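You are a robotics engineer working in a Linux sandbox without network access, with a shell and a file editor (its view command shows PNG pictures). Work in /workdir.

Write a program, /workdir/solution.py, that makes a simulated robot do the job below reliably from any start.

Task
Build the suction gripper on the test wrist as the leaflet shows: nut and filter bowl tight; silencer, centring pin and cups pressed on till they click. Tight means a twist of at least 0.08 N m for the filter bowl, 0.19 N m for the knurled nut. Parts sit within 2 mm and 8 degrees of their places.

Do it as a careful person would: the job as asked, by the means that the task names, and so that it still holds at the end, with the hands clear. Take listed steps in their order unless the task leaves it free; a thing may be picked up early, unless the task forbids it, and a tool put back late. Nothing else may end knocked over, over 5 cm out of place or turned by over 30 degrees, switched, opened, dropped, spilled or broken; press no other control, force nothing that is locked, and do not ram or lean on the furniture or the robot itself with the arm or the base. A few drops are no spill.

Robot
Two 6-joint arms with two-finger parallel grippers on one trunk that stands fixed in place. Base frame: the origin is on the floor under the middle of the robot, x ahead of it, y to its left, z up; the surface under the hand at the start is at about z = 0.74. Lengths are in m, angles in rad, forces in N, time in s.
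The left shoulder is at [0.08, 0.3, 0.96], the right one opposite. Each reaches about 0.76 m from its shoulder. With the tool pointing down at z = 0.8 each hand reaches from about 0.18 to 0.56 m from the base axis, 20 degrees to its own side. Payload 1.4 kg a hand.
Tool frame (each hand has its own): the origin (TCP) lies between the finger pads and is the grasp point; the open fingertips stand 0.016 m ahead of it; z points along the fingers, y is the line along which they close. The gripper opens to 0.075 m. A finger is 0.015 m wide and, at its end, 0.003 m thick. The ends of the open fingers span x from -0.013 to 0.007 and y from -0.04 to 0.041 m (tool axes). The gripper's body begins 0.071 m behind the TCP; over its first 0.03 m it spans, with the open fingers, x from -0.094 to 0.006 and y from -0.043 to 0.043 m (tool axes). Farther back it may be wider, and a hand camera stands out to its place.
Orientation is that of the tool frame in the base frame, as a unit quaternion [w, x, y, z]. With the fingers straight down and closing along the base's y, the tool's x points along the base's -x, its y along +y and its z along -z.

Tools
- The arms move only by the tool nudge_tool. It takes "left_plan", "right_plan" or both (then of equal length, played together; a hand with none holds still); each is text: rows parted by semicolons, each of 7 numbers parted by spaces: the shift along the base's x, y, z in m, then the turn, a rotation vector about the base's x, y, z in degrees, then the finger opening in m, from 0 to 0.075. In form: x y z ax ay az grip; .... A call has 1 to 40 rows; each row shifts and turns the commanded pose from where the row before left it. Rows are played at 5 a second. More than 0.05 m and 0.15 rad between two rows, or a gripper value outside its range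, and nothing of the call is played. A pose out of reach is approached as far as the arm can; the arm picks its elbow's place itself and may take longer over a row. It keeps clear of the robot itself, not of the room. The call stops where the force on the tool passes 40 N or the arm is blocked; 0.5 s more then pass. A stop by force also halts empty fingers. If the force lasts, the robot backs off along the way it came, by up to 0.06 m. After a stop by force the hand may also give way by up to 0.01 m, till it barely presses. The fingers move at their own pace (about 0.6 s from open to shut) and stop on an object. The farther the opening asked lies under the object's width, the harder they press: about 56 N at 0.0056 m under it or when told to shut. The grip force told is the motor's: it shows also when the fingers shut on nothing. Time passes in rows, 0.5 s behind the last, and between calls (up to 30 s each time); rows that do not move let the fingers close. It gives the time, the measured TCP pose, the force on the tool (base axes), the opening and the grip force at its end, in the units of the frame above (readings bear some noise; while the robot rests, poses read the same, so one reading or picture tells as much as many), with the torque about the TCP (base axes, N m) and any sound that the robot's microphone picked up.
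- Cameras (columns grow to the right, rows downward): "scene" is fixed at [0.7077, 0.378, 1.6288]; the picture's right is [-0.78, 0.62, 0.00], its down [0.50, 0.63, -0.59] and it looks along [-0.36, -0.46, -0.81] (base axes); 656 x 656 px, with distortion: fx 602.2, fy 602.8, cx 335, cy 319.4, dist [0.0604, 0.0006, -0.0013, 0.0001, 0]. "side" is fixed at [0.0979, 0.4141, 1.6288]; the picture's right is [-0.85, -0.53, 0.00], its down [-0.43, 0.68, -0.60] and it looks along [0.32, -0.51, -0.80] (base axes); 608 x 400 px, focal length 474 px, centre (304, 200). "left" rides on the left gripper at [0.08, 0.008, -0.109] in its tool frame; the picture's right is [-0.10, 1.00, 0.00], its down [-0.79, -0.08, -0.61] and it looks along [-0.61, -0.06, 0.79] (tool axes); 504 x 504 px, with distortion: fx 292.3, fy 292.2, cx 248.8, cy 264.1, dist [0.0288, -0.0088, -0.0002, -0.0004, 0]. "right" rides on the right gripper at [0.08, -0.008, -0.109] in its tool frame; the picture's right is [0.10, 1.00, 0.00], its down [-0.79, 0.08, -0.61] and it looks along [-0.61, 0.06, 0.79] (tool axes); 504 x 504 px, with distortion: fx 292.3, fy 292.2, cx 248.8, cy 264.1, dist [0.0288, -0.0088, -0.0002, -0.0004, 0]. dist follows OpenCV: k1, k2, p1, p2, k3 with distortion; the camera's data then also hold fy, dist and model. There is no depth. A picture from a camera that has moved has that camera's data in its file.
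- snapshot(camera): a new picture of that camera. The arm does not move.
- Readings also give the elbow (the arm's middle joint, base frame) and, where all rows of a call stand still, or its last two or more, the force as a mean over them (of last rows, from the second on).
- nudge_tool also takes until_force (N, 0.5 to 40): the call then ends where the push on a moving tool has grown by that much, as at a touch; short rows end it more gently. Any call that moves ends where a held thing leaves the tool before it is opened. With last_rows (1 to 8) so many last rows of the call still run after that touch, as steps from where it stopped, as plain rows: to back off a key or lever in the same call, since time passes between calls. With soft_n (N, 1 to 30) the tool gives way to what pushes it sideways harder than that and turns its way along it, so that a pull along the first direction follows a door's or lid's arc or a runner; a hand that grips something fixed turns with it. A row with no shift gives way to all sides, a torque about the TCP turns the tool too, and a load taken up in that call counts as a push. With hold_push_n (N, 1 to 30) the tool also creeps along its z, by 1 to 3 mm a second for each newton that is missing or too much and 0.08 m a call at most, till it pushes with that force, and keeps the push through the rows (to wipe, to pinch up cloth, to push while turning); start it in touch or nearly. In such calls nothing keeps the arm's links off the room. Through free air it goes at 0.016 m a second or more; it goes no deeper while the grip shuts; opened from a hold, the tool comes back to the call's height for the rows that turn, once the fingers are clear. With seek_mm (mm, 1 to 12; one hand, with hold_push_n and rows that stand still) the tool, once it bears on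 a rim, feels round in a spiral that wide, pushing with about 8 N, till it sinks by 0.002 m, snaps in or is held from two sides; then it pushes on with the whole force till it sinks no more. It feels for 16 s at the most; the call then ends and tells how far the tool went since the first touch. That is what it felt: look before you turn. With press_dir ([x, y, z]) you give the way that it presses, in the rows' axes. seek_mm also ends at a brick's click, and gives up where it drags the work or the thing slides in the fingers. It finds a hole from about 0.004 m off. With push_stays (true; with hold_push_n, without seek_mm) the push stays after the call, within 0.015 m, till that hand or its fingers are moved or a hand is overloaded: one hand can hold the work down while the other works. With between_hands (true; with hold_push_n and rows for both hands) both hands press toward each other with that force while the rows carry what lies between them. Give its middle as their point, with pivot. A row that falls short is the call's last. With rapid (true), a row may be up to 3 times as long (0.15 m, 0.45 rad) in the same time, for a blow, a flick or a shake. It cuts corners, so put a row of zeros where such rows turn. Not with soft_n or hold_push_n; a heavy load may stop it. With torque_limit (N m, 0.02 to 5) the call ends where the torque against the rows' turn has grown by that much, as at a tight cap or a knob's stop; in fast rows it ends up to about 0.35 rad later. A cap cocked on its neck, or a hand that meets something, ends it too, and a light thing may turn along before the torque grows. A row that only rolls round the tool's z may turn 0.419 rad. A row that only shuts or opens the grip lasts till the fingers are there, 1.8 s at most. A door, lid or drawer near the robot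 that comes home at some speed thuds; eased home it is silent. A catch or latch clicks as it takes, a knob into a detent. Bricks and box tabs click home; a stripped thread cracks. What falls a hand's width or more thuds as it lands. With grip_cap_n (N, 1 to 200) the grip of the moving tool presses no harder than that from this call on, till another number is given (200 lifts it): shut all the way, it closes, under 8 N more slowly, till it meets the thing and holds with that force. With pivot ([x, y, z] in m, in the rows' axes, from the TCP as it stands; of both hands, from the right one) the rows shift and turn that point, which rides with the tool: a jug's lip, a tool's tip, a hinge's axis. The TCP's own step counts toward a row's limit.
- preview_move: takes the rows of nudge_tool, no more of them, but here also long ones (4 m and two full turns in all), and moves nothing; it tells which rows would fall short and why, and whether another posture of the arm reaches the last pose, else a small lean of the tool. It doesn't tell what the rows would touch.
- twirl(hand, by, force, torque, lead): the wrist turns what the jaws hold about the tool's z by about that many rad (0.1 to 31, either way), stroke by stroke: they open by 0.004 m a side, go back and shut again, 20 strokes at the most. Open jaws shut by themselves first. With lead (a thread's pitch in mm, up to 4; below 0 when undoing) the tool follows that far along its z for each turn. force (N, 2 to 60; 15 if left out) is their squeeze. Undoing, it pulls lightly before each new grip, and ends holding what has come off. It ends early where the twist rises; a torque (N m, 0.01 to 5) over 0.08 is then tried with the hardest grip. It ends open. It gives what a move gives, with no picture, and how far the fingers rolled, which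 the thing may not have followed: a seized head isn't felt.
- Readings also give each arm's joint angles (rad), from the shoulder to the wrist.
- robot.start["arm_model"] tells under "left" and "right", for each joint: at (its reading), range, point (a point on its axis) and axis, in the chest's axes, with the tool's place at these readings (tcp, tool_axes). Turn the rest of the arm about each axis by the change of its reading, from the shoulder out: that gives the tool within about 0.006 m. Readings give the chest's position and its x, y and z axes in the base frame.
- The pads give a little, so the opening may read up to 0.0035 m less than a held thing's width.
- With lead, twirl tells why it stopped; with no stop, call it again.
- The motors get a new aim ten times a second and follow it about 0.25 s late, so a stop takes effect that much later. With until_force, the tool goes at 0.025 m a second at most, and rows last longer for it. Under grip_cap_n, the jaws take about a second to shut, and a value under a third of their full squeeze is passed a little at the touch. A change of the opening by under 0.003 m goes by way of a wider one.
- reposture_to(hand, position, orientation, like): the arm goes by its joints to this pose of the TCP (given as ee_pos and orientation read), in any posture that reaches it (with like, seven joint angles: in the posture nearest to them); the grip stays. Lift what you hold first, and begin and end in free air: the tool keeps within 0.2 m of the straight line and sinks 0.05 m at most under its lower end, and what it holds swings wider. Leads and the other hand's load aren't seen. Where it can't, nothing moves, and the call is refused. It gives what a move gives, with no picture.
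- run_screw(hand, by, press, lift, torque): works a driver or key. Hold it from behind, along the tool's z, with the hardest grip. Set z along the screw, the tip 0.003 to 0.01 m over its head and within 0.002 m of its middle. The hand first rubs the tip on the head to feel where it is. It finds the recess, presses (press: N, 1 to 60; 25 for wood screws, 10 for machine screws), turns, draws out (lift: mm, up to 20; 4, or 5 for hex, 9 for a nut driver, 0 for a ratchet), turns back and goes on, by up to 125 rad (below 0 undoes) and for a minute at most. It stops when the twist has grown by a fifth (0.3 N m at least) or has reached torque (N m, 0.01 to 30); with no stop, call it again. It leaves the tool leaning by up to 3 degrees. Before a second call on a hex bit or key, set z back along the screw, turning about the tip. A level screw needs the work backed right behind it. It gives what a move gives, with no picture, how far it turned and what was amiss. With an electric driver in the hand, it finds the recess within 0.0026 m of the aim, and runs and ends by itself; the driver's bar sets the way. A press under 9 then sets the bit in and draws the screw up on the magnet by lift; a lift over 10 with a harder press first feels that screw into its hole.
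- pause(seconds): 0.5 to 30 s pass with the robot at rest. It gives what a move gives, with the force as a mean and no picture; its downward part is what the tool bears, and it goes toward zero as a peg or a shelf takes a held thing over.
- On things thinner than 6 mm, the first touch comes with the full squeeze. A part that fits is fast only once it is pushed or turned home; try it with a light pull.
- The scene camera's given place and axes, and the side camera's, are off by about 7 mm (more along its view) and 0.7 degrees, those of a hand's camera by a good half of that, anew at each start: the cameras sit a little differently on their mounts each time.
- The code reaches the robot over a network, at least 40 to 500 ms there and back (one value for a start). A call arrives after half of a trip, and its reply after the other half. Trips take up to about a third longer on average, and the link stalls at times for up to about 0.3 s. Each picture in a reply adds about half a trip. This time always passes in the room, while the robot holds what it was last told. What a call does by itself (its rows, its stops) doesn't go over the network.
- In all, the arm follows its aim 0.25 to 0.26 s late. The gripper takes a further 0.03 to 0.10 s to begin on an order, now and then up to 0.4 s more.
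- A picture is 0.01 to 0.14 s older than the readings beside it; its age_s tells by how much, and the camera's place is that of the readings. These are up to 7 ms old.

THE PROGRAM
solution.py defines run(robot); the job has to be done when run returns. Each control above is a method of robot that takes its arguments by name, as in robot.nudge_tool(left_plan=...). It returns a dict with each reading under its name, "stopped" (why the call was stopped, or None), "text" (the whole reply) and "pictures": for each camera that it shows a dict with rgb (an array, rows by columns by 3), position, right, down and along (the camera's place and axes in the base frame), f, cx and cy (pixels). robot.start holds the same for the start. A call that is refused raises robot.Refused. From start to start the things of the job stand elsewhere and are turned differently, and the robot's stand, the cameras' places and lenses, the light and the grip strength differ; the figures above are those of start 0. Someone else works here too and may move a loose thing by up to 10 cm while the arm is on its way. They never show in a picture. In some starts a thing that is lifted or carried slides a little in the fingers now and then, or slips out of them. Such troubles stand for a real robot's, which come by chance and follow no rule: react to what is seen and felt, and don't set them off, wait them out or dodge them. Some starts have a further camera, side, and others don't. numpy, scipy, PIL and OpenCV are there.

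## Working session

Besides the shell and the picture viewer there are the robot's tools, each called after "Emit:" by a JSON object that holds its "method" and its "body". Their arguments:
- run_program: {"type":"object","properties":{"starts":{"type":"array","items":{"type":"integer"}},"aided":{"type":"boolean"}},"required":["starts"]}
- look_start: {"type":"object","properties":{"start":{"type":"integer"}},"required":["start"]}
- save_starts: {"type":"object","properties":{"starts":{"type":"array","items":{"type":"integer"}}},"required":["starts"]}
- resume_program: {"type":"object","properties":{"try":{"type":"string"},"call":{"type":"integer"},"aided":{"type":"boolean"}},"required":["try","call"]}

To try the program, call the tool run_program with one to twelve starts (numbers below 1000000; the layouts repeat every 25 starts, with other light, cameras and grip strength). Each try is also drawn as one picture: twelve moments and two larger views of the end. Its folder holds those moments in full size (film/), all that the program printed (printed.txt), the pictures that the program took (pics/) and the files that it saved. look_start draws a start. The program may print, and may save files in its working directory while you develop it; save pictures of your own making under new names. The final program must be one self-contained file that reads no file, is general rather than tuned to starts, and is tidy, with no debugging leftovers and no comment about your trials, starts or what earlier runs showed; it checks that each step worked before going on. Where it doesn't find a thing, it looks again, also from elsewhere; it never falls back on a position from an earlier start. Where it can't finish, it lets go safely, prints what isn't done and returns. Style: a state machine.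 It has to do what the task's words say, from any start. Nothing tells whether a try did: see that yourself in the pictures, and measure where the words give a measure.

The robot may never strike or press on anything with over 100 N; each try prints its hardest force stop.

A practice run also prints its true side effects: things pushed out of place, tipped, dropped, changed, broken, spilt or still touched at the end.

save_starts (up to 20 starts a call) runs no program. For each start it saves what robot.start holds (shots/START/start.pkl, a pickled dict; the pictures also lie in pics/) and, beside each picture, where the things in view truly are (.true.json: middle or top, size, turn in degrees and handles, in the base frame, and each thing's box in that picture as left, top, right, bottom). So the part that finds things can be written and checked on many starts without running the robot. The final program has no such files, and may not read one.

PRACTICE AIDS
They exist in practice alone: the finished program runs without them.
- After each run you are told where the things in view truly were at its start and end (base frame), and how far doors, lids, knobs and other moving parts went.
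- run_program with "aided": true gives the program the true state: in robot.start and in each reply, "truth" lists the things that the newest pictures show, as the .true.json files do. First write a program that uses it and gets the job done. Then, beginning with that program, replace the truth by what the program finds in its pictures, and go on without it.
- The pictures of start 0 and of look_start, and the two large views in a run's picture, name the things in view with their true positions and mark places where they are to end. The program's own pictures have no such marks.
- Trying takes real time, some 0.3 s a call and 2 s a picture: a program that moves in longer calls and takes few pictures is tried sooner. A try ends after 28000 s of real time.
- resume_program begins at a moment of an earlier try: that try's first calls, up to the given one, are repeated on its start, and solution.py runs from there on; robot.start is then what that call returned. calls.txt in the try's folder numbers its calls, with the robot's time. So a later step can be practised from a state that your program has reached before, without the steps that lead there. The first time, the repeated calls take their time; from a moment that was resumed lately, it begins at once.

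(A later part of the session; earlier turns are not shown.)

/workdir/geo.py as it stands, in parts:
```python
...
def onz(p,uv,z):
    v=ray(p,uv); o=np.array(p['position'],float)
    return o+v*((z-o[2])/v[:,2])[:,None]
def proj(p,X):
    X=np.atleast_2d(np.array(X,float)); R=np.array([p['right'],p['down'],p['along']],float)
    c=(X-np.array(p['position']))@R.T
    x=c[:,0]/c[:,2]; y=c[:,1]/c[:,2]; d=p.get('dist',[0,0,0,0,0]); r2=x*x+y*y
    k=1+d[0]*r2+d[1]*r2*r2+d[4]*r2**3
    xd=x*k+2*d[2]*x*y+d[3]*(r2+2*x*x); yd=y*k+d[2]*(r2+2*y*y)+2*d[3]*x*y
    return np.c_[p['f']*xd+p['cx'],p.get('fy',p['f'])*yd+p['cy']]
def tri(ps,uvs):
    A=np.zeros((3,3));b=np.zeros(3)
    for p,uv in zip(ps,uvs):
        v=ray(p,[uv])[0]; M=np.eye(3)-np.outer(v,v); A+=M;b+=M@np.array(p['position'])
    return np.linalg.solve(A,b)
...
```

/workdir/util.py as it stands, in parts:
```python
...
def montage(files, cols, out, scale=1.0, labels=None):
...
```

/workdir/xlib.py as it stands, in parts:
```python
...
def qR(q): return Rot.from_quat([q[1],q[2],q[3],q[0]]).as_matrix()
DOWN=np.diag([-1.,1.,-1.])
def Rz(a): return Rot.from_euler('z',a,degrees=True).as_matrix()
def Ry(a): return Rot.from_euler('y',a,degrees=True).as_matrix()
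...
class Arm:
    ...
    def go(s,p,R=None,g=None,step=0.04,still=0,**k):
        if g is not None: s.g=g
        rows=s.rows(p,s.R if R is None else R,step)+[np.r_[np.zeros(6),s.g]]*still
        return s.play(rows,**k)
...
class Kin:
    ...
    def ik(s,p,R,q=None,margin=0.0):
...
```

View /workdir/v/p.png

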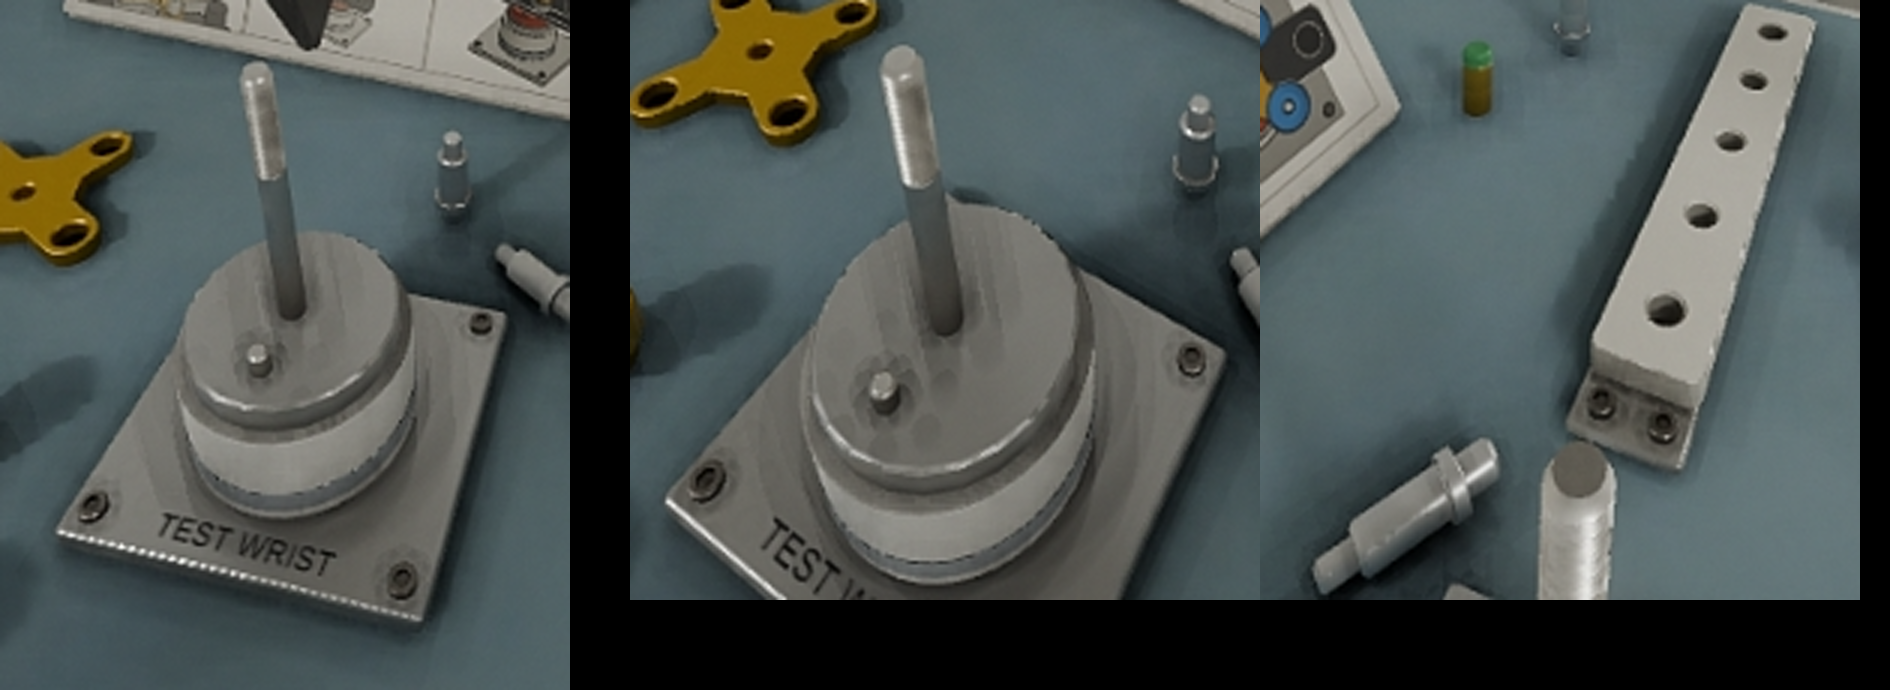

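```bash
mkdir -p /workdir/src; cd /workdir; cat > src/10_frames.py <<'E'
# ---------------------------------------------------------------- frames

MM = 0.001
DEG = np.pi / 180
UP = np.array([0.0, 0.0, 1.0])
TABLE = 0.74


def unit(v):
    return v / np.maximum(np.linalg.norm(v, axis=-1, keepdims=True), 1e-12)


def wrap(angle, period=2 * np.pi):
    return (angle + period / 2) % period - period / 2


def rotation(vector):
    return cv2.Rodrigues(np.array(vector, float))[0]


def rotation_vector(matrix):
    return Rotation.from_matrix(matrix).as_rotvec()


def frame(position=(0, 0, 0), axes=None, yaw=0.0):
    pose = np.eye(4)
    pose[:3, :3] = rotation(UP * yaw) if axes is None else axes
    pose[:3, 3] = position
    return pose


def inverse(pose):
    return frame(-pose[:3, :3].T @ pose[:3, 3], pose[:3, :3].T)


def apply(pose, points):
    return np.asarray(points) @ pose[:3, :3].T + pose[:3, 3]


def shifted(pose, shift):
    return frame(pose[:3, 3] + shift, pose[:3, :3])


def nudged(pose, step):
    """The pose after a small shift and turn, both in its own axes."""
    return pose @ frame(step[:3], rotation(step[3:]))


def step_between(pose, other):
    relative = inverse(pose) @ other
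    return np.r_[relative[:3, 3], rotation_vector(relative[:3, :3])]


def skew(v):
    return np.array([[0, -v[2], v[1]], [v[2], 0, -v[0]], [-v[1], v[0], 0]])


def adjoint(pose):
    """Takes a small step in the pose's own axes to the same step in the outer frame."""
    axes = pose[:3, :3]
    return np.block([[axes, skew(pose[:3, 3]) @ axes], [np.zeros((3, 3)), axes]])


def yaw_of(pose):
    return np.arctan2(pose[1, 0] - pose[0, 1], pose[0, 0] + pose[1, 1])


def lean_of(pose):
    return np.arccos(np.clip(pose[2, 2], -1, 1))


def spread(shift, turn):
    """Covariance of a small step, from deviations in mm and degrees."""
    return np.diag(np.r_[np.broadcast_to(shift, 3) * MM, np.broadcast_to(turn, 3) * DEG] ** 2)

E
cat > src/20_shape.py <<'E'
# ---------------------------------------------------------------- solid models

FACES = 20


def circle(radius, at=(0, 0), count=None, start=0.0, sweep=2 * np.pi):
    count = count or int(np.clip(5 * radius, 14, 80))
    angles = start + sweep * (np.arange(count) + 0.5) / count
    return np.c_[np.cos(angles), np.sin(angles)] * radius + at


def rounded_box(half_x, half_y, radius):
    corners = [(1, 1), (-1, 1), (-1, -1), (1, -1)]
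    angles = np.linspace(0, np.pi / 2, 4)
    return np.vstack([np.c_[np.cos(angles + k * np.pi / 2), np.sin(angles + k * np.pi / 2)] * radius
                      + (sx * (half_x - radius), sy * (half_y - radius))
                      for k, (sx, sy) in enumerate(corners)])


def at_height(points, z):
    return np.c_[points, np.full(len(points), float(z))]


class Shape:
    """The edges that a body shows and the convex lumps that it hides things with. Built in mm."""

    def __init__(self):
        self.edges, self.walls, self.lumps, self.corners = [], [], [], []

    def edge(self, points, tangents, weight=1.0):
        self.edges.append(np.c_[points * MM, unit(tangents), np.full(len(points), weight)])
        return self

    def line(self, a, b, weight=1.0, pitch=2.0):
        a, b = np.array(a, float), np.array(b, float)
        count = max(1, int(round(np.linalg.norm(b - a) / pitch)))
        along = (np.arange(count)[:, None] + 0.5) / count
        return self.edge(a + along * (b - a), np.tile(b - a, (count, 1)), weight)

    def ring(self, radius, z, at=(0, 0), weight=1.0):
        points = circle(radius, at)
        return self.edge(at_height(points, z), np.cross(UP, at_height(points - at, 0)), weight)

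    def outline(self, polygon, z, weight=1.0):
        for a, b in zip(at_height(polygon, z), np.roll(at_height(polygon, z), -1, axis=0)):
            self.line(a, b, weight)
        return self

    def lump(self, points):
        planes = ConvexHull(points).equations
        planes = planes[np.unique(planes.round(3) + 0.0, axis=0, return_index=True)[1]]
        self.lumps.append(np.resize(planes * (1, 1, 1, MM), (FACES, 4)))
        self.corners.append(np.asarray(points) * MM)
        return self

    def prism(self, polygon, low, high):
        return self.lump(np.vstack([at_height(polygon, low), at_height(polygon, high)]))

    def turned(self, profile, at=(0, 0), weight=1.0):
        """A body of revolution from (radius, height[, weight of its ring]) corners, bottom up."""
        for corner in profile:
            if corner[2:] != (0,):
                self.ring(corner[0], corner[1], at, weight * (corner[2:] or (1,))[0])
        for (r0, z0, *_), (r1, z1, *_) in zip(profile, profile[1:]):
            if z1 - z0 > 0.2:
                count = max(1, int(round((z1 - z0) / 1.3)))
                along = (np.arange(count) + 0.5) / count
                self.walls += [(at[0] * MM, at[1] * MM, (r0 + s * (r1 - r0)) * MM, (z0 + s * (z1 - z0)) * MM,
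                                (r1 - r0) / (z1 - z0), weight) for s in along]
                self.lump(np.vstack([at_height(circle(r0, at, 16), z0), at_height(circle(r1, at, 16), z1)]))
        return self

    def done(self):
        self.edges = np.vstack(self.edges) if self.edges else np.zeros((0, 7))
        self.walls = np.array(self.walls).reshape(-1, 6)
        self.lumps = np.array(self.lumps)
        self.corners = np.vstack(self.corners)
        self.middle = (self.corners.min(0) + self.corners.max(0)) / 2
        self.size = np.linalg.norm(self.corners - self.middle, axis=1).max()
        self.height = self.corners[:, 2].max()
        self.radius = np.linalg.norm(self.corners[:, :2], axis=1).max()
        return self

    def outline_from(self, eye):
        """Edge points, their tangents and weights, with the round walls' contours as seen from eye."""
        centre, radius, z, slope, weight = self.walls[:, :2], *self.walls[:, 2:].T
        toward = eye[:2] - centre
        cosine = (radius + slope * (eye[2] - z)) / np.maximum(np.linalg.norm(toward, axis=1), 1e-9)
        rows = [self.edges]
        for side in (-1, 1):
            angle = np.arctan2(toward[:, 1], toward[:, 0]) + side * np.arccos(np.clip(cosine, -1, 1))
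            out = np.c_[np.cos(angle), np.sin(angle)]
            rows.append(np.c_[centre + out * radius[:, None], z, unit(np.c_[out * slope[:, None], np.ones(len(z))]),
                              weight * (np.abs(cosine) < 0.98)])
        rows = np.vstack(rows)
        return rows[:, :3], rows[:, 3:6], rows[:, 6]

    def hides(self, eye, points, margin):
        """Which points the body, grown by margin, hides from eye."""
        hidden = np.zeros(len(points), bool)
        rays = points - eye
        along = np.clip(rays @ (self.middle - eye) / (rays ** 2).sum(1), 0, 1)
        near = np.linalg.norm(eye + along[:, None] * rays - self.middle, axis=1) < self.size + max(margin, 0)
        if near.any():
            start = (self.lumps[..., :3] @ eye + self.lumps[..., 3] - margin)[..., None]
            rate = self.lumps[..., :3] @ rays[near].T
            crossing = -start / np.where(np.abs(rate) < 1e-12, 1e-12, rate)
            enter = np.where(rate <= -1e-12, crossing, 0).max(1)
            leave = np.where(rate > -1e-12, crossing, 1).min(1)
            hidden[near] = (enter < leave).any(0)
        return hidden

    def distance(self, points):
        """About how far the points lie outside the body."""
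        return (self.lumps[..., :3] @ points.T + self.lumps[..., 3:]).max(1).min(0)

E
cat > src/30_picture.py <<'E'
# ---------------------------------------------------------------- pictures and model fitting

class Picture:
    """One camera picture. Points are given in the camera's frame: right, down, along."""

    def __init__(self, data):
        self.rgb = np.asarray(data["rgb"])
        self.pose = frame(data["position"], Rotation.from_matrix(
            np.array([data["right"], data["down"], data["along"]], float).T).as_matrix())
        self.focal = np.array([data["f"], data.get("fy", data["f"])], float)
        self.centre = np.array([data["cx"], data["cy"]], float) - PIXEL_ORIGIN
        self.dist = np.array(data.get("dist", np.zeros(5)), float)
        self.extent = np.array(self.rgb.shape[1::-1])
        light = np.log(self.rgb.astype(np.float32) + 25)
        grey = light.mean(2, keepdims=True)
        self.tones = cv2.GaussianBlur(grey + 2.0 * (light - grey), (0, 0), 0.6)

    def project(self, points):
        depth = np.maximum(points[..., 2], 1e-3)
        x, y = np.clip(points[..., 0] / depth, -1.6, 1.6), np.clip(points[..., 1] / depth, -1.6, 1.6)
        k1, k2, p1, p2, k3 = self.dist
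        r2 = x * x + y * y
        gain = 1 + r2 * (k1 + r2 * (k2 + r2 * k3))
        return np.stack([x * gain + 2 * p1 * x * y + p2 * (r2 + 2 * x * x),
                         y * gain + p1 * (r2 + 2 * y * y) + 2 * p2 * x * y], -1) * self.focal + self.centre

    def rays(self, pixels):
        matrix = np.array([[self.focal[0], 0, self.centre[0]], [0, self.focal[1], self.centre[1]], [0, 0, 1]])
        flat = cv2.undistortPoints(np.array(pixels, float).reshape(-1, 1, 2), matrix, self.dist).reshape(-1, 2)
        return unit(np.c_[flat, np.ones(len(flat))])

    def shows(self, points, border=3):
        pixels = self.project(points)
        return (points[..., 2] > 0.02) & (pixels > border).all(-1) & (pixels < self.extent - 1 - border).all(-1)

    def sample(self, pixels, image=None):
        pixels = pixels.astype(np.float32)
        return cv2.remap(self.tones if image is None else image, pixels[..., 0], pixels[..., 1],
                         cv2.INTER_CUBIC, borderMode=cv2.BORDER_REPLICATE)

    def contrast(self, pixels, normals, offsets):
        """How fast the colour changes across each edge point, at evenly spaced offsets along its normal."""
        pitch = offsets[1] - offsets[0]
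        offsets = np.r_[offsets[0] - pitch, offsets, offsets[-1] + pitch]
        line = pixels[:, None] + offsets[None, :, None] * normals[:, None]
        along = normals[:, None, ::-1] * (1, -1)
        tones = sum(self.sample(line + k * along) for k in (-1, 0, 1)) / 3
        return np.linalg.norm(tones[:, 2:] - tones[:, :-2], axis=2) / (2 * pitch)


def visible_edges(picture, pose, bodies, screens=()):
    """Edge points of bodies (shape, pose in the model) that show with the model at pose in the camera.

    screens are further bodies (shape, pose in the camera) that may stand in the way.
    """
    eye = inverse(pose)[:3, 3]
    rows = []
    for shape, place in bodies:
        points, tangents, weights = shape.outline_from(apply(inverse(place), eye))
        rows.append(np.c_[apply(place, points), tangents @ place[:3, :3].T, weights])
    rows = np.vstack(rows)
    keep = (rows[:, 6] > 0) & picture.shows(apply(pose, rows[:, :3]))
    covers = [(shape, place, -0.15 * MM) for shape, place in bodies]
    covers += [(shape, inverse(pose) @ place, 0.8 * MM) for shape, place in screens]
    for shape, place, margin in covers:
        back = inverse(place)
        keep[keep] = ~shape.hides(apply(back, eye), apply(back, rows[keep, :3]), margin)
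    return rows[:, :3], rows[:, 3:6], rows[:, 6] * keep


def edge_pixels(picture, pose, points, tangents):
    pixels = picture.project(apply(pose, points))
    along = unit(picture.project(apply(pose, points + 0.1 * MM * tangents)) - pixels)
    return pixels, along[:, ::-1] * (1, -1)


def nearest_edges(picture, pixels, normals, width):
    """Offset of the likeliest colour edge near each pixel, and how far it can be trusted (0 to 1)."""
    offsets = np.arange(-np.ceil(2.5 * width + 1), np.ceil(2.5 * width + 1) + 0.1, 0.5)
    contrast = picture.contrast(pixels, normals, offsets)
    inner = contrast[:, 1:-1]
    peak = (inner >= contrast[:, :-2]) & (inner > contrast[:, 2:])
    strength = inner ** 2 / (inner ** 2 + FAINT_EDGE ** 2)
    score = peak * strength * inner ** 0.3 * np.exp(-0.5 * (offsets[1:-1] / (1.3 * width)) ** 2)
    best, row = score.argmax(1), np.arange(len(pixels))
    before, here, after = (contrast[row, best + k] for k in range(3))
    fraction = np.clip((before - after) / np.minimum(2 * (before - 2 * here + after), -1e-9), -0.5, 0.5)
    return offsets[best + 1] + 0.5 * fraction, (peak * strength)[row, best]

E
cat > src/00_head.py <<'E'
import cv2
import numpy as np
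from scipy.spatial import ConvexHull
from scipy.spatial.transform import Rotation

PIXEL_ORIGIN = 0.5
FAINT_EDGE = 0.05

E
cat > core.py <<'E'
import glob as _g, pickle, json, sys, time
for _f in sorted(_g.glob('/workdir/src/[0-9]*.py')): exec(compile(open(_f).read(),_f,'exec'),globals())
np.set_printoptions(precision=3,suppress=True,linewidth=170)
def draw(pic,pose,bodies,screens=(),im=None,k=3,col=(0,255,0)):
    if im is None: im=cv2.resize(pic.rgb[...,::-1],None,fx=k,fy=k,interpolation=cv2.INTER_CUBIC)
    P,T,W=visible_edges(pic,pose,bodies,screens)
    for u in pic.project(apply(pose,P[W>0])): cv2.circle(im,tuple(np.round(((u+.5)*k-.5)*8).astype(int)),6,col,-1,cv2.LINE_AA,3)
    return im
def crop(im,uv,w,k=3):
    return cv2.getRectSubPix(im,(2*w*k,2*w*k),(float(round(uv[0]*k))+.5,float(round(uv[1]*k))+.5))[::-1,::-1].copy()
E
python3 -c "
from geo import *
import glob
L=pickle.load(open('runs/008_start1/log.pkl','rb'))
np.set_printoptions(precision=4,suppress=True)
A=lambda x,y:(430-x/3,250-y/3); B=lambda x,y:(430-(x-630)/3,200-y/3)
pts={'tip':((256,68),(902,55)),'studfoot':((293,310),(945,325)),'dowel':((258,352),(883,385)),'screwNL':((92,506),(706,480)),'screwFR':((481,323),(1191,358)),'cNL':((57,528),(665,497)),'cFR':((507,314),(1225,352)),'stem':((452,136),(1199,100)),'keeper':((22,192),(760,50))}
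for k,(a,b) in pts.items(): print(k,tri([L[4]['pic'],L[6]['pic']],[A(*a),B(*b)]))
C=lambda x,y:(380-(x-1260)/3,200-y/3)
print(onz(L[0]['pic'],[C(*p) for p in [(1666,310),(1702,215),(1731,141),(1753,80),(1772,32),(1592,342),(1697,385),(1743,5),(1815,18)]],0.76))
print(onz(L[0]['pic'],[C(*p) for p in [(1567,430),(1682,467),(1478,114)]],0.742))
"
```

```text
tip [ 0.4948 -0.3053  0.8891]
studfoot [ 0.4948 -0.3063  0.8048]
dowel [ 0.4775 -0.3053  0.8082]
screwNL [ 0.4576 -0.2578  0.7537]
screwFR [ 0.5391 -0.3496  0.7605]
cNL [ 0.4507 -0.2517  0.7524]
cFR [ 0.5456 -0.3571  0.7597]
stem [ 0.5883 -0.3239  0.7982]
keeper [ 0.5583 -0.1513  0.7563]
[[ 0.5216 -0.4318  0.76  ]
 [ 0.5221 -0.4702  0.76  ]
 [ 0.5223 -0.5085  0.76  ]
 [ 0.5232 -0.5474  0.76  ]
 [ 0.5234 -0.5848  0.76  ]
 [ 0.5375 -0.4145  0.76  ]
 [ 0.5066 -0.4134  0.76  ]
 [ 0.5409 -0.6014  0.76  ]
 [ 0.5074 -0.6043  0.76  ]]
[[ 0.5389 -0.4018  0.742 ]
 [ 0.5067 -0.4042  0.742 ]
 [ 0.6269 -0.5051  0.742 ]]
```

```bash
cd /workdir; python3 -c "
from geo import *
from util import *
L=pickle.load(open('runs/008_start0/log.pkl','rb'))
T0={t['name']:t for t in json.load(open('shots/0/pics/000_scene.true.json'))['things']}
ims=[]
for i,z,hw in ((28,12,50),(34,8,50),(31,12,50),(41,24,90)):
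    l=L[i];t=T0[l['tag']];a=np.radians(t['yaw']);c=np.array(t['centre'])
    xs=np.arange(-hw,hw,0.25);ys=np.arange(50,-50,-0.25);X,Y=np.meshgrid(xs,ys)
    P=np.c_[c[0]+(X*np.cos(a)-Y*np.sin(a)).ravel()/1e3,c[1]+(X*np.sin(a)+Y*np.cos(a)).ravel()/1e3,np.full(X.size,.74+z/1e3+0.004)]
    uv=proj(l['pic'],P).astype(np.float32).reshape(X.shape+(2,))
    im=cv2.remap(l['pic']['rgb'],uv[...,0],uv[...,1],cv2.INTER_CUBIC)[...,::-1].copy()
    im[::40,::4]=255;im[::4,::40]=255
    ims.append(im)
cv2.imwrite('v/p.png',np.hstack(ims))
"
```

```text
(no output)
```

View /workdir/v/p.png

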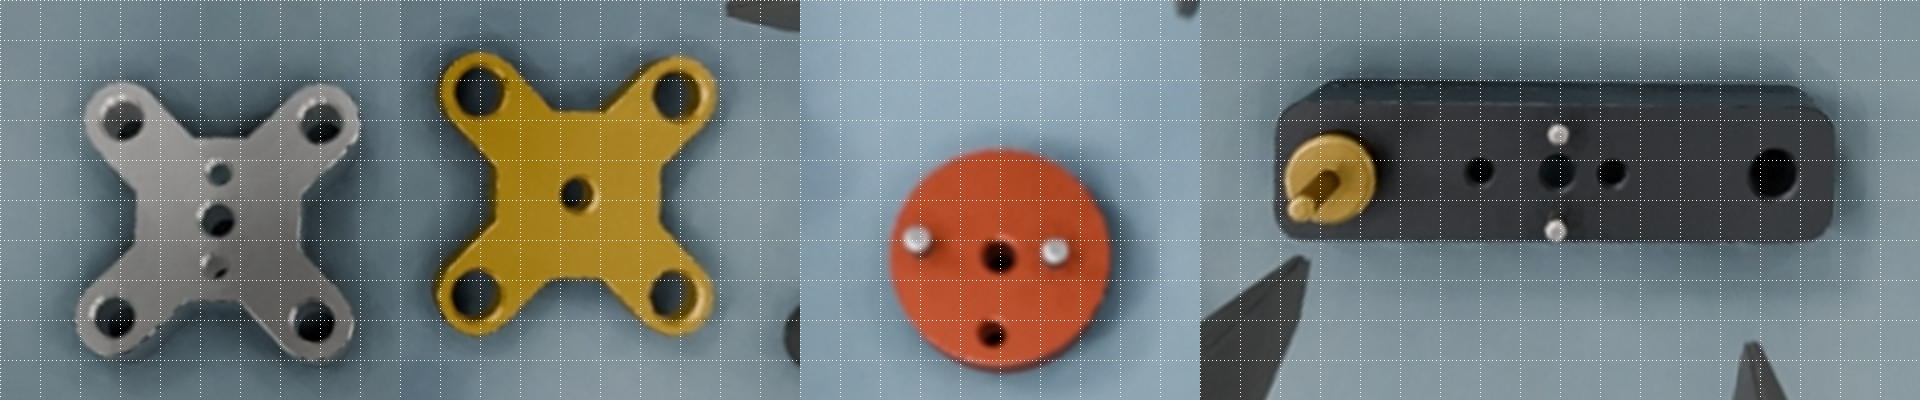

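```bash
cd /workdir
python3 -c "
from geo import *
from util import *
L=pickle.load(open('runs/008_start1/log.pkl','rb'))
ims=[]
for i in (0,2):
    im=L[i]['pic']['rgb'][200:470,::,::-1]; im=(255*np.clip(im/110.,0,1)**0.9).astype(np.uint8)
    ims.append(im if i==0 else im[:,70:410]); print(L[i]['read']['right_opening'])
cv2.imwrite('v/p.png',cv2.resize(np.hstack(ims),None,fx=2.3,fy=2.3,interpolation=cv2.INTER_CUBIC))
"
```

```text
0.0753
0.0302
```

View /workdir/v/p.png

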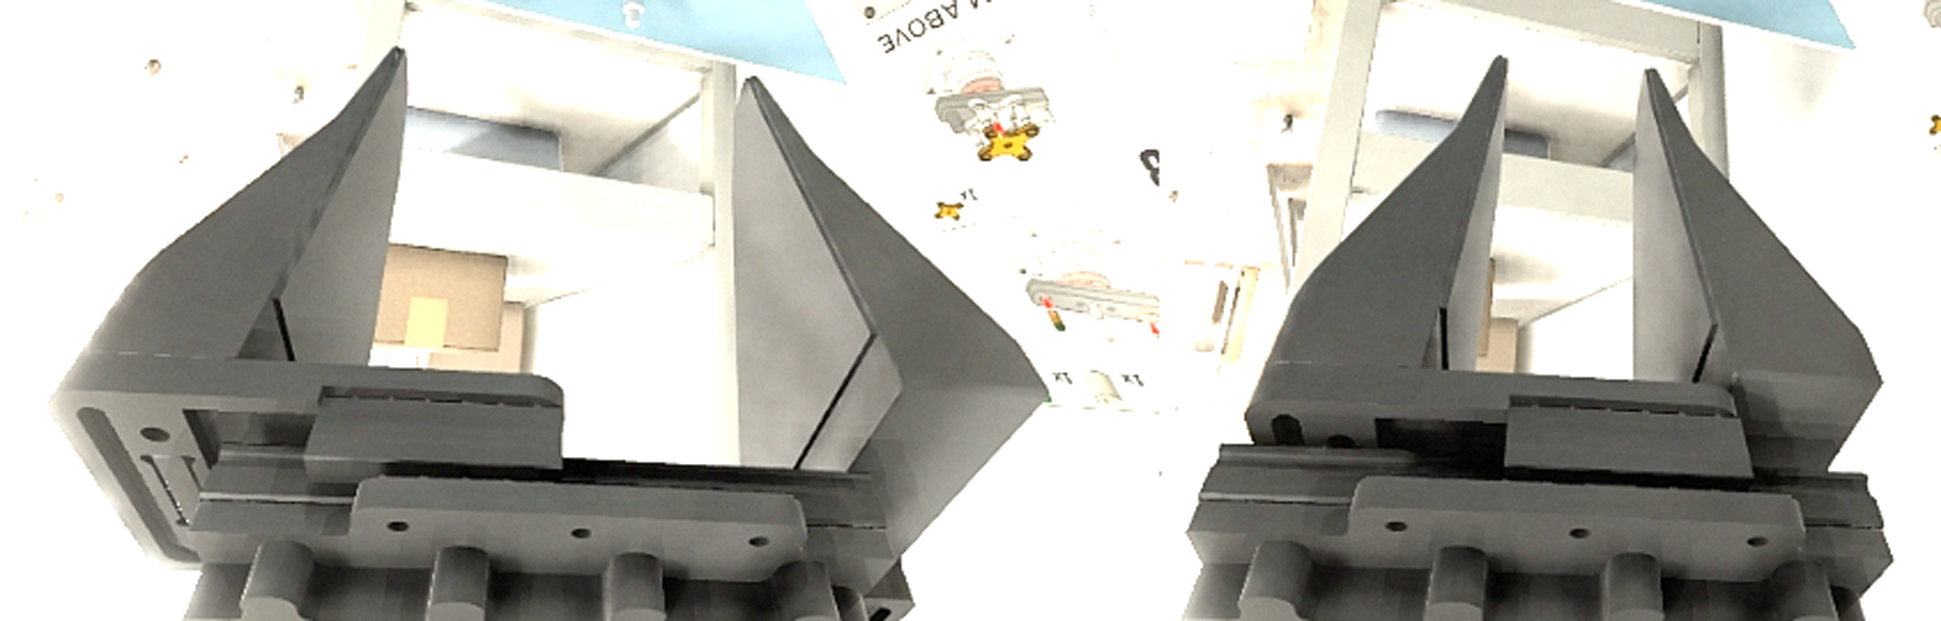

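```bash
cd /workdir; python3 - <<'E'
from core import *
from xlib import qR
L=pickle.load(open('runs/008_start1/log.pkl','rb'))
A=lambda x,y:((x+.5)/2.3-.5,200+(y+.5)/2.3-.5); B=lambda x,y:((x+.5)/2.3-.5-504+70,200+(y+.5)/2.3-.5)
l=L[0];pic=Picture(l['pic']);tool=frame(l['read']['right_ee_pos'],qR(l['read']['right_orientation']))
M=inverse(tool)@pic.pose; print(M)
def tri(a,b,s):
    Aa=np.zeros((3,3));bb=np.zeros(3)
    for uv,o in ((A(*a),.0753),(B(*b),.0302)):
        v=M[:3,:3]@pic.rays([uv])[0]; P=np.eye(3)-np.outer(v,v); Aa+=P; bb+=P@(M[:3,3]-[0,s*o/2,0])
    return np.linalg.solve(Aa,bb)*1000
for n,a,b,s in [('tipL',(400,47),(1503,57),-1),('tipR',(752,77),(1651,68),1),('padL',(275,298),(1444,308),-1),('padR',(874,335),(1716,324),1),('outR',(1049,396),(1882,380),1),('out2R',(1020,348),(1862,335),1),('outL',(52,402),(1245,414),-1),('out2L',(86,352),(1268,362),-1),('out3L',(152,258),(1316,268),-1),('kneeL',(335,118),(1458,128),-1),('kneeR',(812,156),(1692,146),1),('farL',(406,108),(1507,117),-1),('farR',(736,137),(1639,130),1),('rack',(562,402),(1732,415),-1),('rack2',(560,468),(1752,478),-1)]:
    print(n,tri(a,b,s))
E
python3 -c "
from geo import *
from util import *
ims=[]
for s,c,box in ((5,'scene',(200,10,370,240)),(3,'scene',(220,10,410,240)),(2,'scene',(250,60,430,290)),(14,'scene',(0,0,656,656))):
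    im=cv2.imread(f'shots/{s}/pics/000_{c}.png')[box[1]:box[3],box[0]:box[2]]; ims.append(cv2.resize((255*(im/255.)**0.6).astype(np.uint8),None,fx=2.8,fy=2.8,interpolation=cv2.INTER_CUBIC))
montage(ims[:3],3,'v/p.png')"
```

```text
[[ 0.075 -0.783 -0.617  0.08 ]
 [ 0.997  0.066  0.038 -0.006]
 [ 0.011 -0.618  0.786 -0.109]
 [ 0.     0.     0.     1.   ]]
tipL [ 4.236 -0.653 18.132]
tipR [ 1.846  2.053 20.934]
padL [  5.644  -2.488 -50.864]
padR [  2.306   5.428 -48.602]
outR [  1.65   26.955 -56.035]
out2R [  2.283  26.345 -49.123]
outL [  1.629 -24.139 -64.65 ]
out2L [  2.234 -23.752 -58.036]
out3L [  5.244 -21.346 -44.812]
kneeL [ 5.049 -6.453 -9.654]
kneeR [ 3.479  7.058 -8.929]
farL [-7.504  0.904 12.245]
farR [-13.047   1.222  17.747]
rack [ -0.367  36.345 -60.481]
rack2 [  2.867  36.139 -70.412]
```

View /workdir/v/p.png

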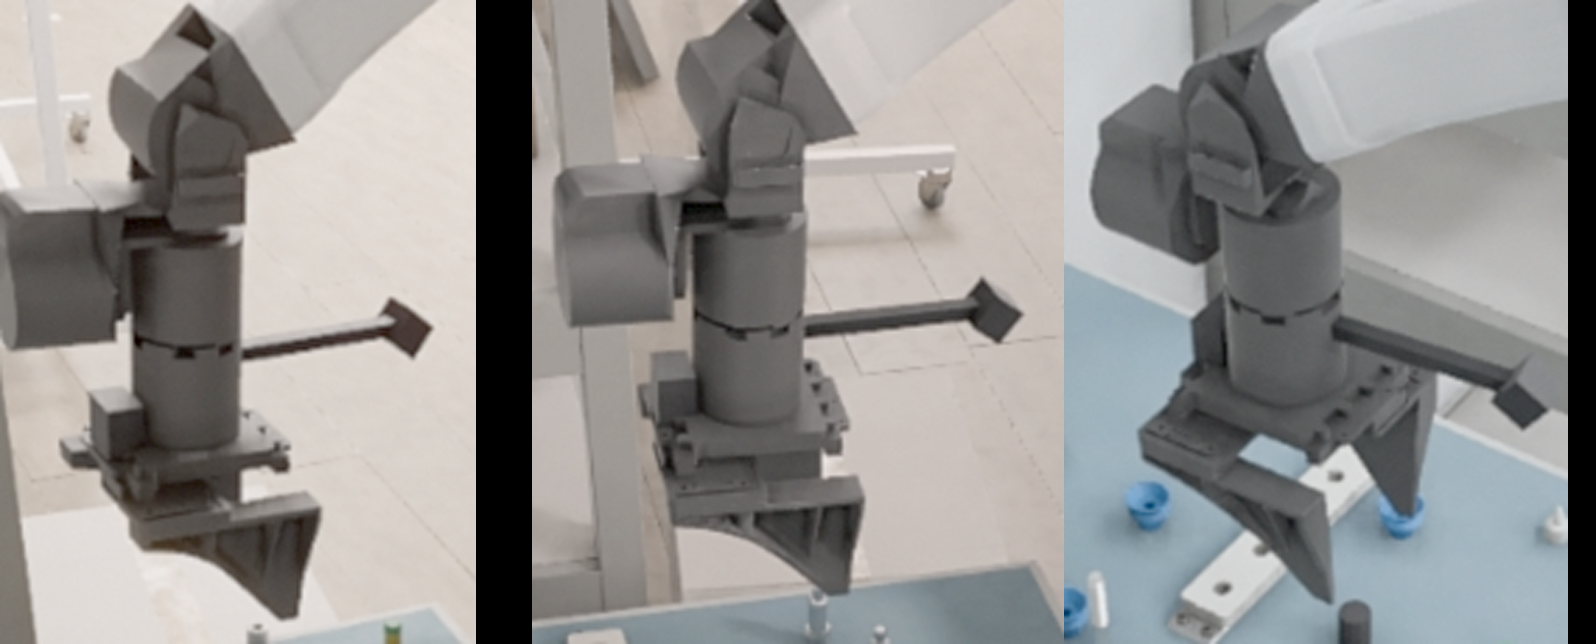

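```bash
cd /workdir
cat > geomodel.py <<'E'
from core import *
D=dict(wp=50,wt=8,wsx=42,wsr=4.2,wsh=12,wb=35,wb0=14,wb1=20,wbh=44,wf=31.5,wfh=55,wsd=4,wst=137,wtr=2.7,wtc=3,wth=112,wd=20,wdr=3,wdh=61,
 kl=100,kw=16,kh=22,kf=114,kfh=4,kp=40,kr=5,
 cr=28,ch=12,cpr=3,cph=19,chr=4.8,cdr=3.8,cp1=20,cp2=14,cd=20,
 el=72,ew=18,ec=9,eh=24,ehr=4.8,edr=3.8,ep=12,epr=2.5,eph=30,ee=56,ecr=6.3,ebr=11,ebh=30,esr=2.8,esh=44,
 ma=25.46,ml=10,mf=21,mh=12,mr=5.3,mc=4.8,mpr=3.2,ph=8,pr=7,pc=4.8,
 nr=5.5,ng=6,nz=23,nh=30, fr=7.5,fi=3.3,fh=20, sr=10,sh=28, br=14.5,bh=33,
 t0=4.5,t1=8,t2=6,t3=3.3,tz0=9,tz1=12,tz2=36,th=45,
 u0=8.5,u1=12.5,uz=8,uh=22,ui=4.5, p0=7.5,pz=14,p1=2.6,pz1=19,p2=1,pz2=24,
 v0=7,vz0=7,v1=11.5,vz1=11,v2=8,vz2=14,v3=14,vh=22,vi=3.6,vzi=15)
def cross(a,l,f):
    pts=[]
    for k in range(4):
        R=rotation(UP*k*np.pi/2)[:2,:2]
        arc=np.linspace(-np.pi/4,3*np.pi/4,11)
        pts.append(np.vstack([[f,f-l*2**.5],np.c_[np.cos(arc),np.sin(arc)]*l+a,[f-l*2**.5,f]])@R.T)
    return np.vstack(pts)
def plate(d,h,r,c):
    s=Shape(); o=cross(d['ma'],d['ml'],d['mf'])
    s.outline(o,h).outline(o,0,0.5).ring(c,h).prism(rounded_box(d['mf'],d['mf'],1)[::2],0,h)
    for k in range(4):
        s.prism(o[13*k:13*k+13][[0,1,3,5,7,9,11,12]],0,h); s.ring(r,h,rotation(UP*k*np.pi/2)[:2,:2]@[d['ma'],d['ma']])
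    return s
def make(name,d):
    g=lambda *k:[d[x] for x in k]
    s=Shape()
    if name=='wrist':
        sq=np.array([(1,1),(-1,1),(-1,-1),(1,-1)])
        s.outline(sq*d['wp'],d['wt']).outline(sq*d['wp'],0,.5).prism(sq*d['wp'],0,d['wt'])
        for c in sq*d['wsx']: s.turned([(d['wsr'],d['wt']),(d['wsr'],d['wsh'])],c)
        s.turned([(d['wb'],d['wt']),(d['wb'],d['wb0']),(d['wb'],d['wb1']),(d['wb'],d['wbh'])]).turned([(d['wf'],d['wbh'],0),(d['wf'],d['wfh'])])
        s.turned([(d['wsd'],d['wfh']),(d['wsd'],d['wth']),(d['wsd'],d['wst']-d['wtc'],0),(d['wtr'],d['wst'])]).turned([(d['wdr'],d['wfh']),(d['wdr'],d['wdh'])],(0,-d['wd']))
    if name=='rack':
        sq=np.array([(1,1),(-1,1),(-1,-1),(1,-1)])
        s.outline(sq*g('kl','kw'),d['kh']).prism(sq*g('kl','kw'),0,d['kh']).outline(sq*g('kf','kw'),d['kfh']).prism(sq*g('kf','kw'),0,d['kfh'])
        for k in range(-2,3): s.ring(d['kr'],d['kh'],(k*d['kp'],0))
    if name=='coupling':
        s.turned([(d['cr'],0),(d['cr'],d['ch'])]).ring(d['chr'],d['ch']).ring(d['cdr'],d['ch'],(0,-d['cd']))
        for x in (-d['cp1'],d['cp2']): s.turned([(d['cpr'],d['ch']),(d['cpr'],d['cph'])],(x,0))
    if name=='ejector body':
        o=rounded_box(*g('el','ew','ec')); h=d['eh']
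        s.outline(o,h).outline(o,0,.5).prism(o,0,h).ring(d['ehr'],h).ring(d['ecr'],h,(d['ee'],0))
        for x in (-d['cp1'],d['cp2']): s.ring(d['edr'],h,(x,0))
        for y in (-d['ep'],d['ep']): s.turned([(d['epr'],h),(d['epr'],d['eph'])],(0,y))
        s.turned([(d['ebr'],h),(d['ebr'],d['ebh']),(d['esr'],d['ebh']),(d['esr'],d['esh'])],(-d['ee'],0))
    if name=='manifold':
        s=plate(d,*g('mh','mr','mc'))
        for y in (-d['ep'],d['ep']): s.ring(d['mpr'],d['mh'],(0,y))
    if name=='keeper plate': s=plate(d,*g('ph','pr','pc'))
    if name=='nozzle cartridge': s.turned([(d['nr'],0),(d['nr'],d['nz'],0),(d['ng'],d['nz']),(d['ng'],d['nh'])])
    if name=='filter element': s.turned([(d['fr'],0),g('fr','fh')]).ring(*g('fi','fh'))
    if name=='silencer': s.turned([(d['sr'],0),g('sr','sh')])
    if name=='filter bowl': s.turned([(d['br'],0),g('br','bh')])
    if name=='cup stem': s.turned([(d['t0'],0),(*g('t0','tz0'),0),g('t1','tz0'),g('t1','tz1'),(*g('t2','tz1'),0),g('t2','tz2'),(*g('t3','tz2'),0),g('t3','th')])
    if name=='knurled nut': s.turned([(d['u0'],0),(*g('u0','uz'),0),g('u1','uz'),g('u1','uh')]).ring(*g('ui','uh'))
    if name=='centring pin': s.turned([(d['p0'],0),g('p0','pz'),(*g('p1','pz'),0),(*g('p1','pz1'),0),g('p2','pz2')])
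    if name=='suction cup': s.turned([(d['v0'],0),(*g('v0','vz0'),0),g('v1','vz1'),(*g('v2','vz2'),0),g('v3','vh')])
    return s.done()
NAMES=['wrist','rack','coupling','ejector body','manifold','keeper plate','nozzle cartridge','filter element','silencer','filter bowl','cup stem','knurled nut','centring pin','suction cup']
def truth(s):
    T={}
    for f in _g.glob(f'/workdir/shots/{s}/pics/*.true.json'):
        for t in json.load(open(f))['things']: T[(t['name'],tuple(t['centre']))]=t
    return list(T.values())
import glob as _g
E
python3 - <<'E'
from geomodel import *
import geo
S={n:make(n,D) for n in NAMES}
for s in range(40):
    d=pickle.load(open(f'shots/{s}/start.pkl','rb')); o=[]
    for h in ('left','right'):
        g=cv2.cvtColor(d['pictures'][h]['rgb'],cv2.COLOR_RGB2GRAY).astype(np.float32)
        gr=lambda a:np.percentile(np.hypot(cv2.Sobel(a,5,1,0),cv2.Sobel(a,5,0,1)),99.5)
        o.append('%.2f/%.1f'%(gr(g)/gr(cv2.GaussianBlur(g,(0,0),2)),np.median(np.abs(g-cv2.blur(g,(3,3))))))
    print(s,*o,end=' | ')
L=pickle.load(open('runs/008_start1/log.pkl','rb'))
from xlib import qR
A=lambda x,y:((x+.5)/2.3-.5,200+(y+.5)/2.3-.5)
l=L[0];pic=Picture(l['pic']);tool=frame(l['read']['right_ee_pos'],qR(l['read']['right_orientation']))
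M=inverse(tool)@pic.pose
print()
for uv,s in (((406,108),-1),((398,160),-1),((385,250),-1),((369,365),-1),((736,137),1),((734,200),1),((735,300),1),((739,462),1),((795,466),1)):
    v=M[:3,:3]@pic.rays([A(*uv)])[0]; print((M[:3,3]+v*(s*.0376+.001-M[1,3])/v[1])*1000)
E
```

```text
0 2.56/0.7 1.88/0.7 | 1 2.77/0.7 2.62/0.7 | 2 2.57/0.7 1.98/0.6 | 3 1.92/0.6 2.41/0.6 | 4 1.88/0.6 2.17/0.8 | 5 2.71/0.7 2.54/0.7 | 6 3.25/0.7 2.18/0.6 | 7 2.88/0.7 2.60/0.7 | 8 2.42/0.7 2.04/0.6 | 9 2.31/0.7 2.24/0.6 | 10 2.50/0.7 2.52/0.7 | 11 2.31/0.6 1.98/0.6 | 12 2.58/0.6 2.70/0.7 | 13 2.67/0.7 2.69/0.6 | 14 2.67/0.7 2.43/0.7 | 15 2.57/0.7 2.43/0.7 | 16 2.53/0.7 2.46/0.7 | 17 2.74/0.6 2.20/0.6 | 18 2.03/0.6 1.98/0.6 | 19 2.39/0.7 2.39/0.7 | 20 2.04/0.6 1.92/0.6 | 21 2.70/0.7 2.30/0.7 | 22 2.31/0.6 1.84/0.6 | 23 2.74/0.6 2.73/0.7 | 24 2.79/0.7 2.28/0.7 | 25 2.99/0.7 2.36/0.6 | 26 2.57/0.7 2.35/0.7 | 27 1.98/0.6 1.85/0.6 | 28 1.92/0.6 2.72/0.7 | 29 2.79/0.7 2.13/0.6 | 30 2.24/0.6 2.41/0.7 | 31 2.48/0.7 2.26/0.6 | 32 2.28/0.7 2.16/0.6 | 33 2.23/0.6 2.42/0.6 | 34 2.82/0.8 2.02/0.6 | 35 2.58/0.6 2.08/0.6 | 36 2.62/0.7 1.96/0.6 | 37 2.95/0.7 2.42/0.6 | 38 1.92/0.6 1.94/0.7 | 39 2.83/0.7 2.40/0.6 | 
[ -6.929 -36.6    11.828]
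[-12.988 -36.6     1.268]
[-23.261 -36.6   -14.925]
[-35.661 -36.6   -33.146]
[-12.54   38.6    16.931]
[-22.96   38.6     6.516]
[-36.539  38.6   -11.507]
[-55.044  38.6   -38.51 ]
[-26.839  38.6   -53.337]
```

```bash
cd /workdir; cat > build_dev.py <<'E'
import glob,sys,re
src=''.join(open(f).read()+'\n' for f in sorted(glob.glob('/workdir/src/[0-3]*.py')))
src+=re.sub(r'from core import \*','',open('geomodel.py').read())+open('xlib.py').read()+open(sys.argv[1]).read()
open('solution.py','w').write(src)
E
cat > x_views.py <<'E'
def hand_points():
    P=[]
    for s in (-1,1):
        for z,xs,t in ((17,(-9,5),3),(5,(-16,5),5),(-10,(-27,-10,5),7),(-30,(-42,-18,5),14),(-55,(-60,-40,-20,5),27)):
            P+=[(x,s*(37.5+y),z) for x in xs for y in (0,t)]
    P+=[(x,y,-62) for x in range(-94,10,14) for y in range(-49,50,14)]
    P+=[(86+a,b,-116+c) for a in (-20,0,20) for b in (-18,0,18) for c in (-20,0,20)]+[(x,0,-115) for x in range(0,80,12)]
    P+=[(-140,0,-170),(-140,0,-220)]
    return np.array(P)*MM
def run(robot):
    import pickle
    rng=np.random.default_rng(0)
    A={h:Arm(robot,h) for h in ('left','right')}; K={h:Kin(robot.start,h) for h in A}
    S={n:make(n,D) for n in NAMES}; log=[]; T=robot.start['truth']; HP=hand_points()
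    key=round(T[0]['centre'][0],3)
    W=WR[key]
    obst=[(S[t['name']],frame(t['centre'][:2]+[.74],yaw=t['yaw']*DEG)) for t in T]+[(S['wrist'],frame(W+[.74])),(S['rack'],frame([W[0]+.023,W[1]-.21,.74],yaw=np.pi/2))]
    def free(p,R,m=0.016):
        P=HP@R.T+p
        if P[:,2].min()<0.76+m or (P[:,0]-0.58*(P[:,2]-.74)).max()>0.66-m or P[:,1].max()>0.42: return False
        return all(s.distance(apply(inverse(q),P)).min()>m for s,q in obst if np.linalg.norm(q[:3,3]-p)<0.3)
    def snap(h,tag):
        l=A[h].last; r=robot.snapshot(camera=h)
        log.append(dict(h=h,tag=tag,read={k:v for k,v in l.items() if k not in('pictures','truth','text')},pic=r['pictures'][h],pc=A[h].p.copy(),Rc=A[h].R.copy()))
    def reach(h,p,R): return K[h].ik(p+0.012*np.array([1,0,0]),R,margin=0.08)[1]<1e-4
    for h in A: A[h].go(A[h].p+[0,0,0.06]); A[h].go([0.3,0.36 if h=='left' else -0.36,0.99],DOWN)
    jobs=[];seen=set()
    for t in sorted(T,key=lambda t:abs(np.hypot(t['centre'][0]-.06,abs(t['centre'][1])-.3)-.45)):
        if t['name'] not in seen: seen.add(t['name']); jobs.append((t['name'],np.array(t['centre']),t['size'][0]))
    jobs+=[('wrist',np.array(W+[.8]),.15)]*2+[('rack',np.array([W[0]+.023,W[1]-.21,.75]),.2)]
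    for name,c,size in jobs:
        h='left' if c[1]>0 else 'right'; a=A[h]; sh=np.array([0.06,0.3 if h=='left' else -0.3,0]); home=np.array([0.3,1.2*sh[1],0.99])
        az=np.degrees(np.arctan2(*(c-sh)[1::-1]))
        for el in (18,30,45,65):
            for it in range(150):
                e=el+it*0.1; dist=0.055+size*0.85+it*0.0004; tilt=np.clip(90-e-37.7+rng.uniform(0,28),0,55)
                Z=Rz(az+rng.uniform(-80,80)); R=Z@Ry(-tilt)@DOWN
                p=c+Z@[-dist*np.cos(e*DEG),0,dist*np.sin(e*DEG)]-R@[0.08,0,-0.109]
                top=np.r_[(p-0.05*(p-sh))[:2],0.97]
                if np.hypot(*(p-sh)[:2])>0.3 and all(free(p+(top-p)*k,R) for k in np.linspace(0,1,8)) and reach(h,p,R) and reach(h,top,R): break
            else: continue
            a.go(top,R); a.go(p,R,step=0.025); snap(h,name); a.go(top,R)
        a.go(home,DOWN)
    pickle.dump(log,open('log.pkl','wb'))
E
python3 - <<'E'
from geomodel import *
import geo
# rough wrist places from the scene pictures
out={}
for s,(px,py) in {23:(1622-1440,1418-1300),12:(162,893-780),13:(650-480,890-780)}.items():
    out[json.load(open(f'shots/{s}/pics/000_scene.true.json'))['things'][0]['centre'][0]]=[0.496,round(0.45-px*0.0025,3)]
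print(out); open('x_views.py','a').write(f'WR={out}\n')
E
python3 build_dev.py x_views.py
```

```text
{0.307: [0.496, -0.005], 0.6: [0.496, 0.045], 0.334: [0.496, 0.025]}
```

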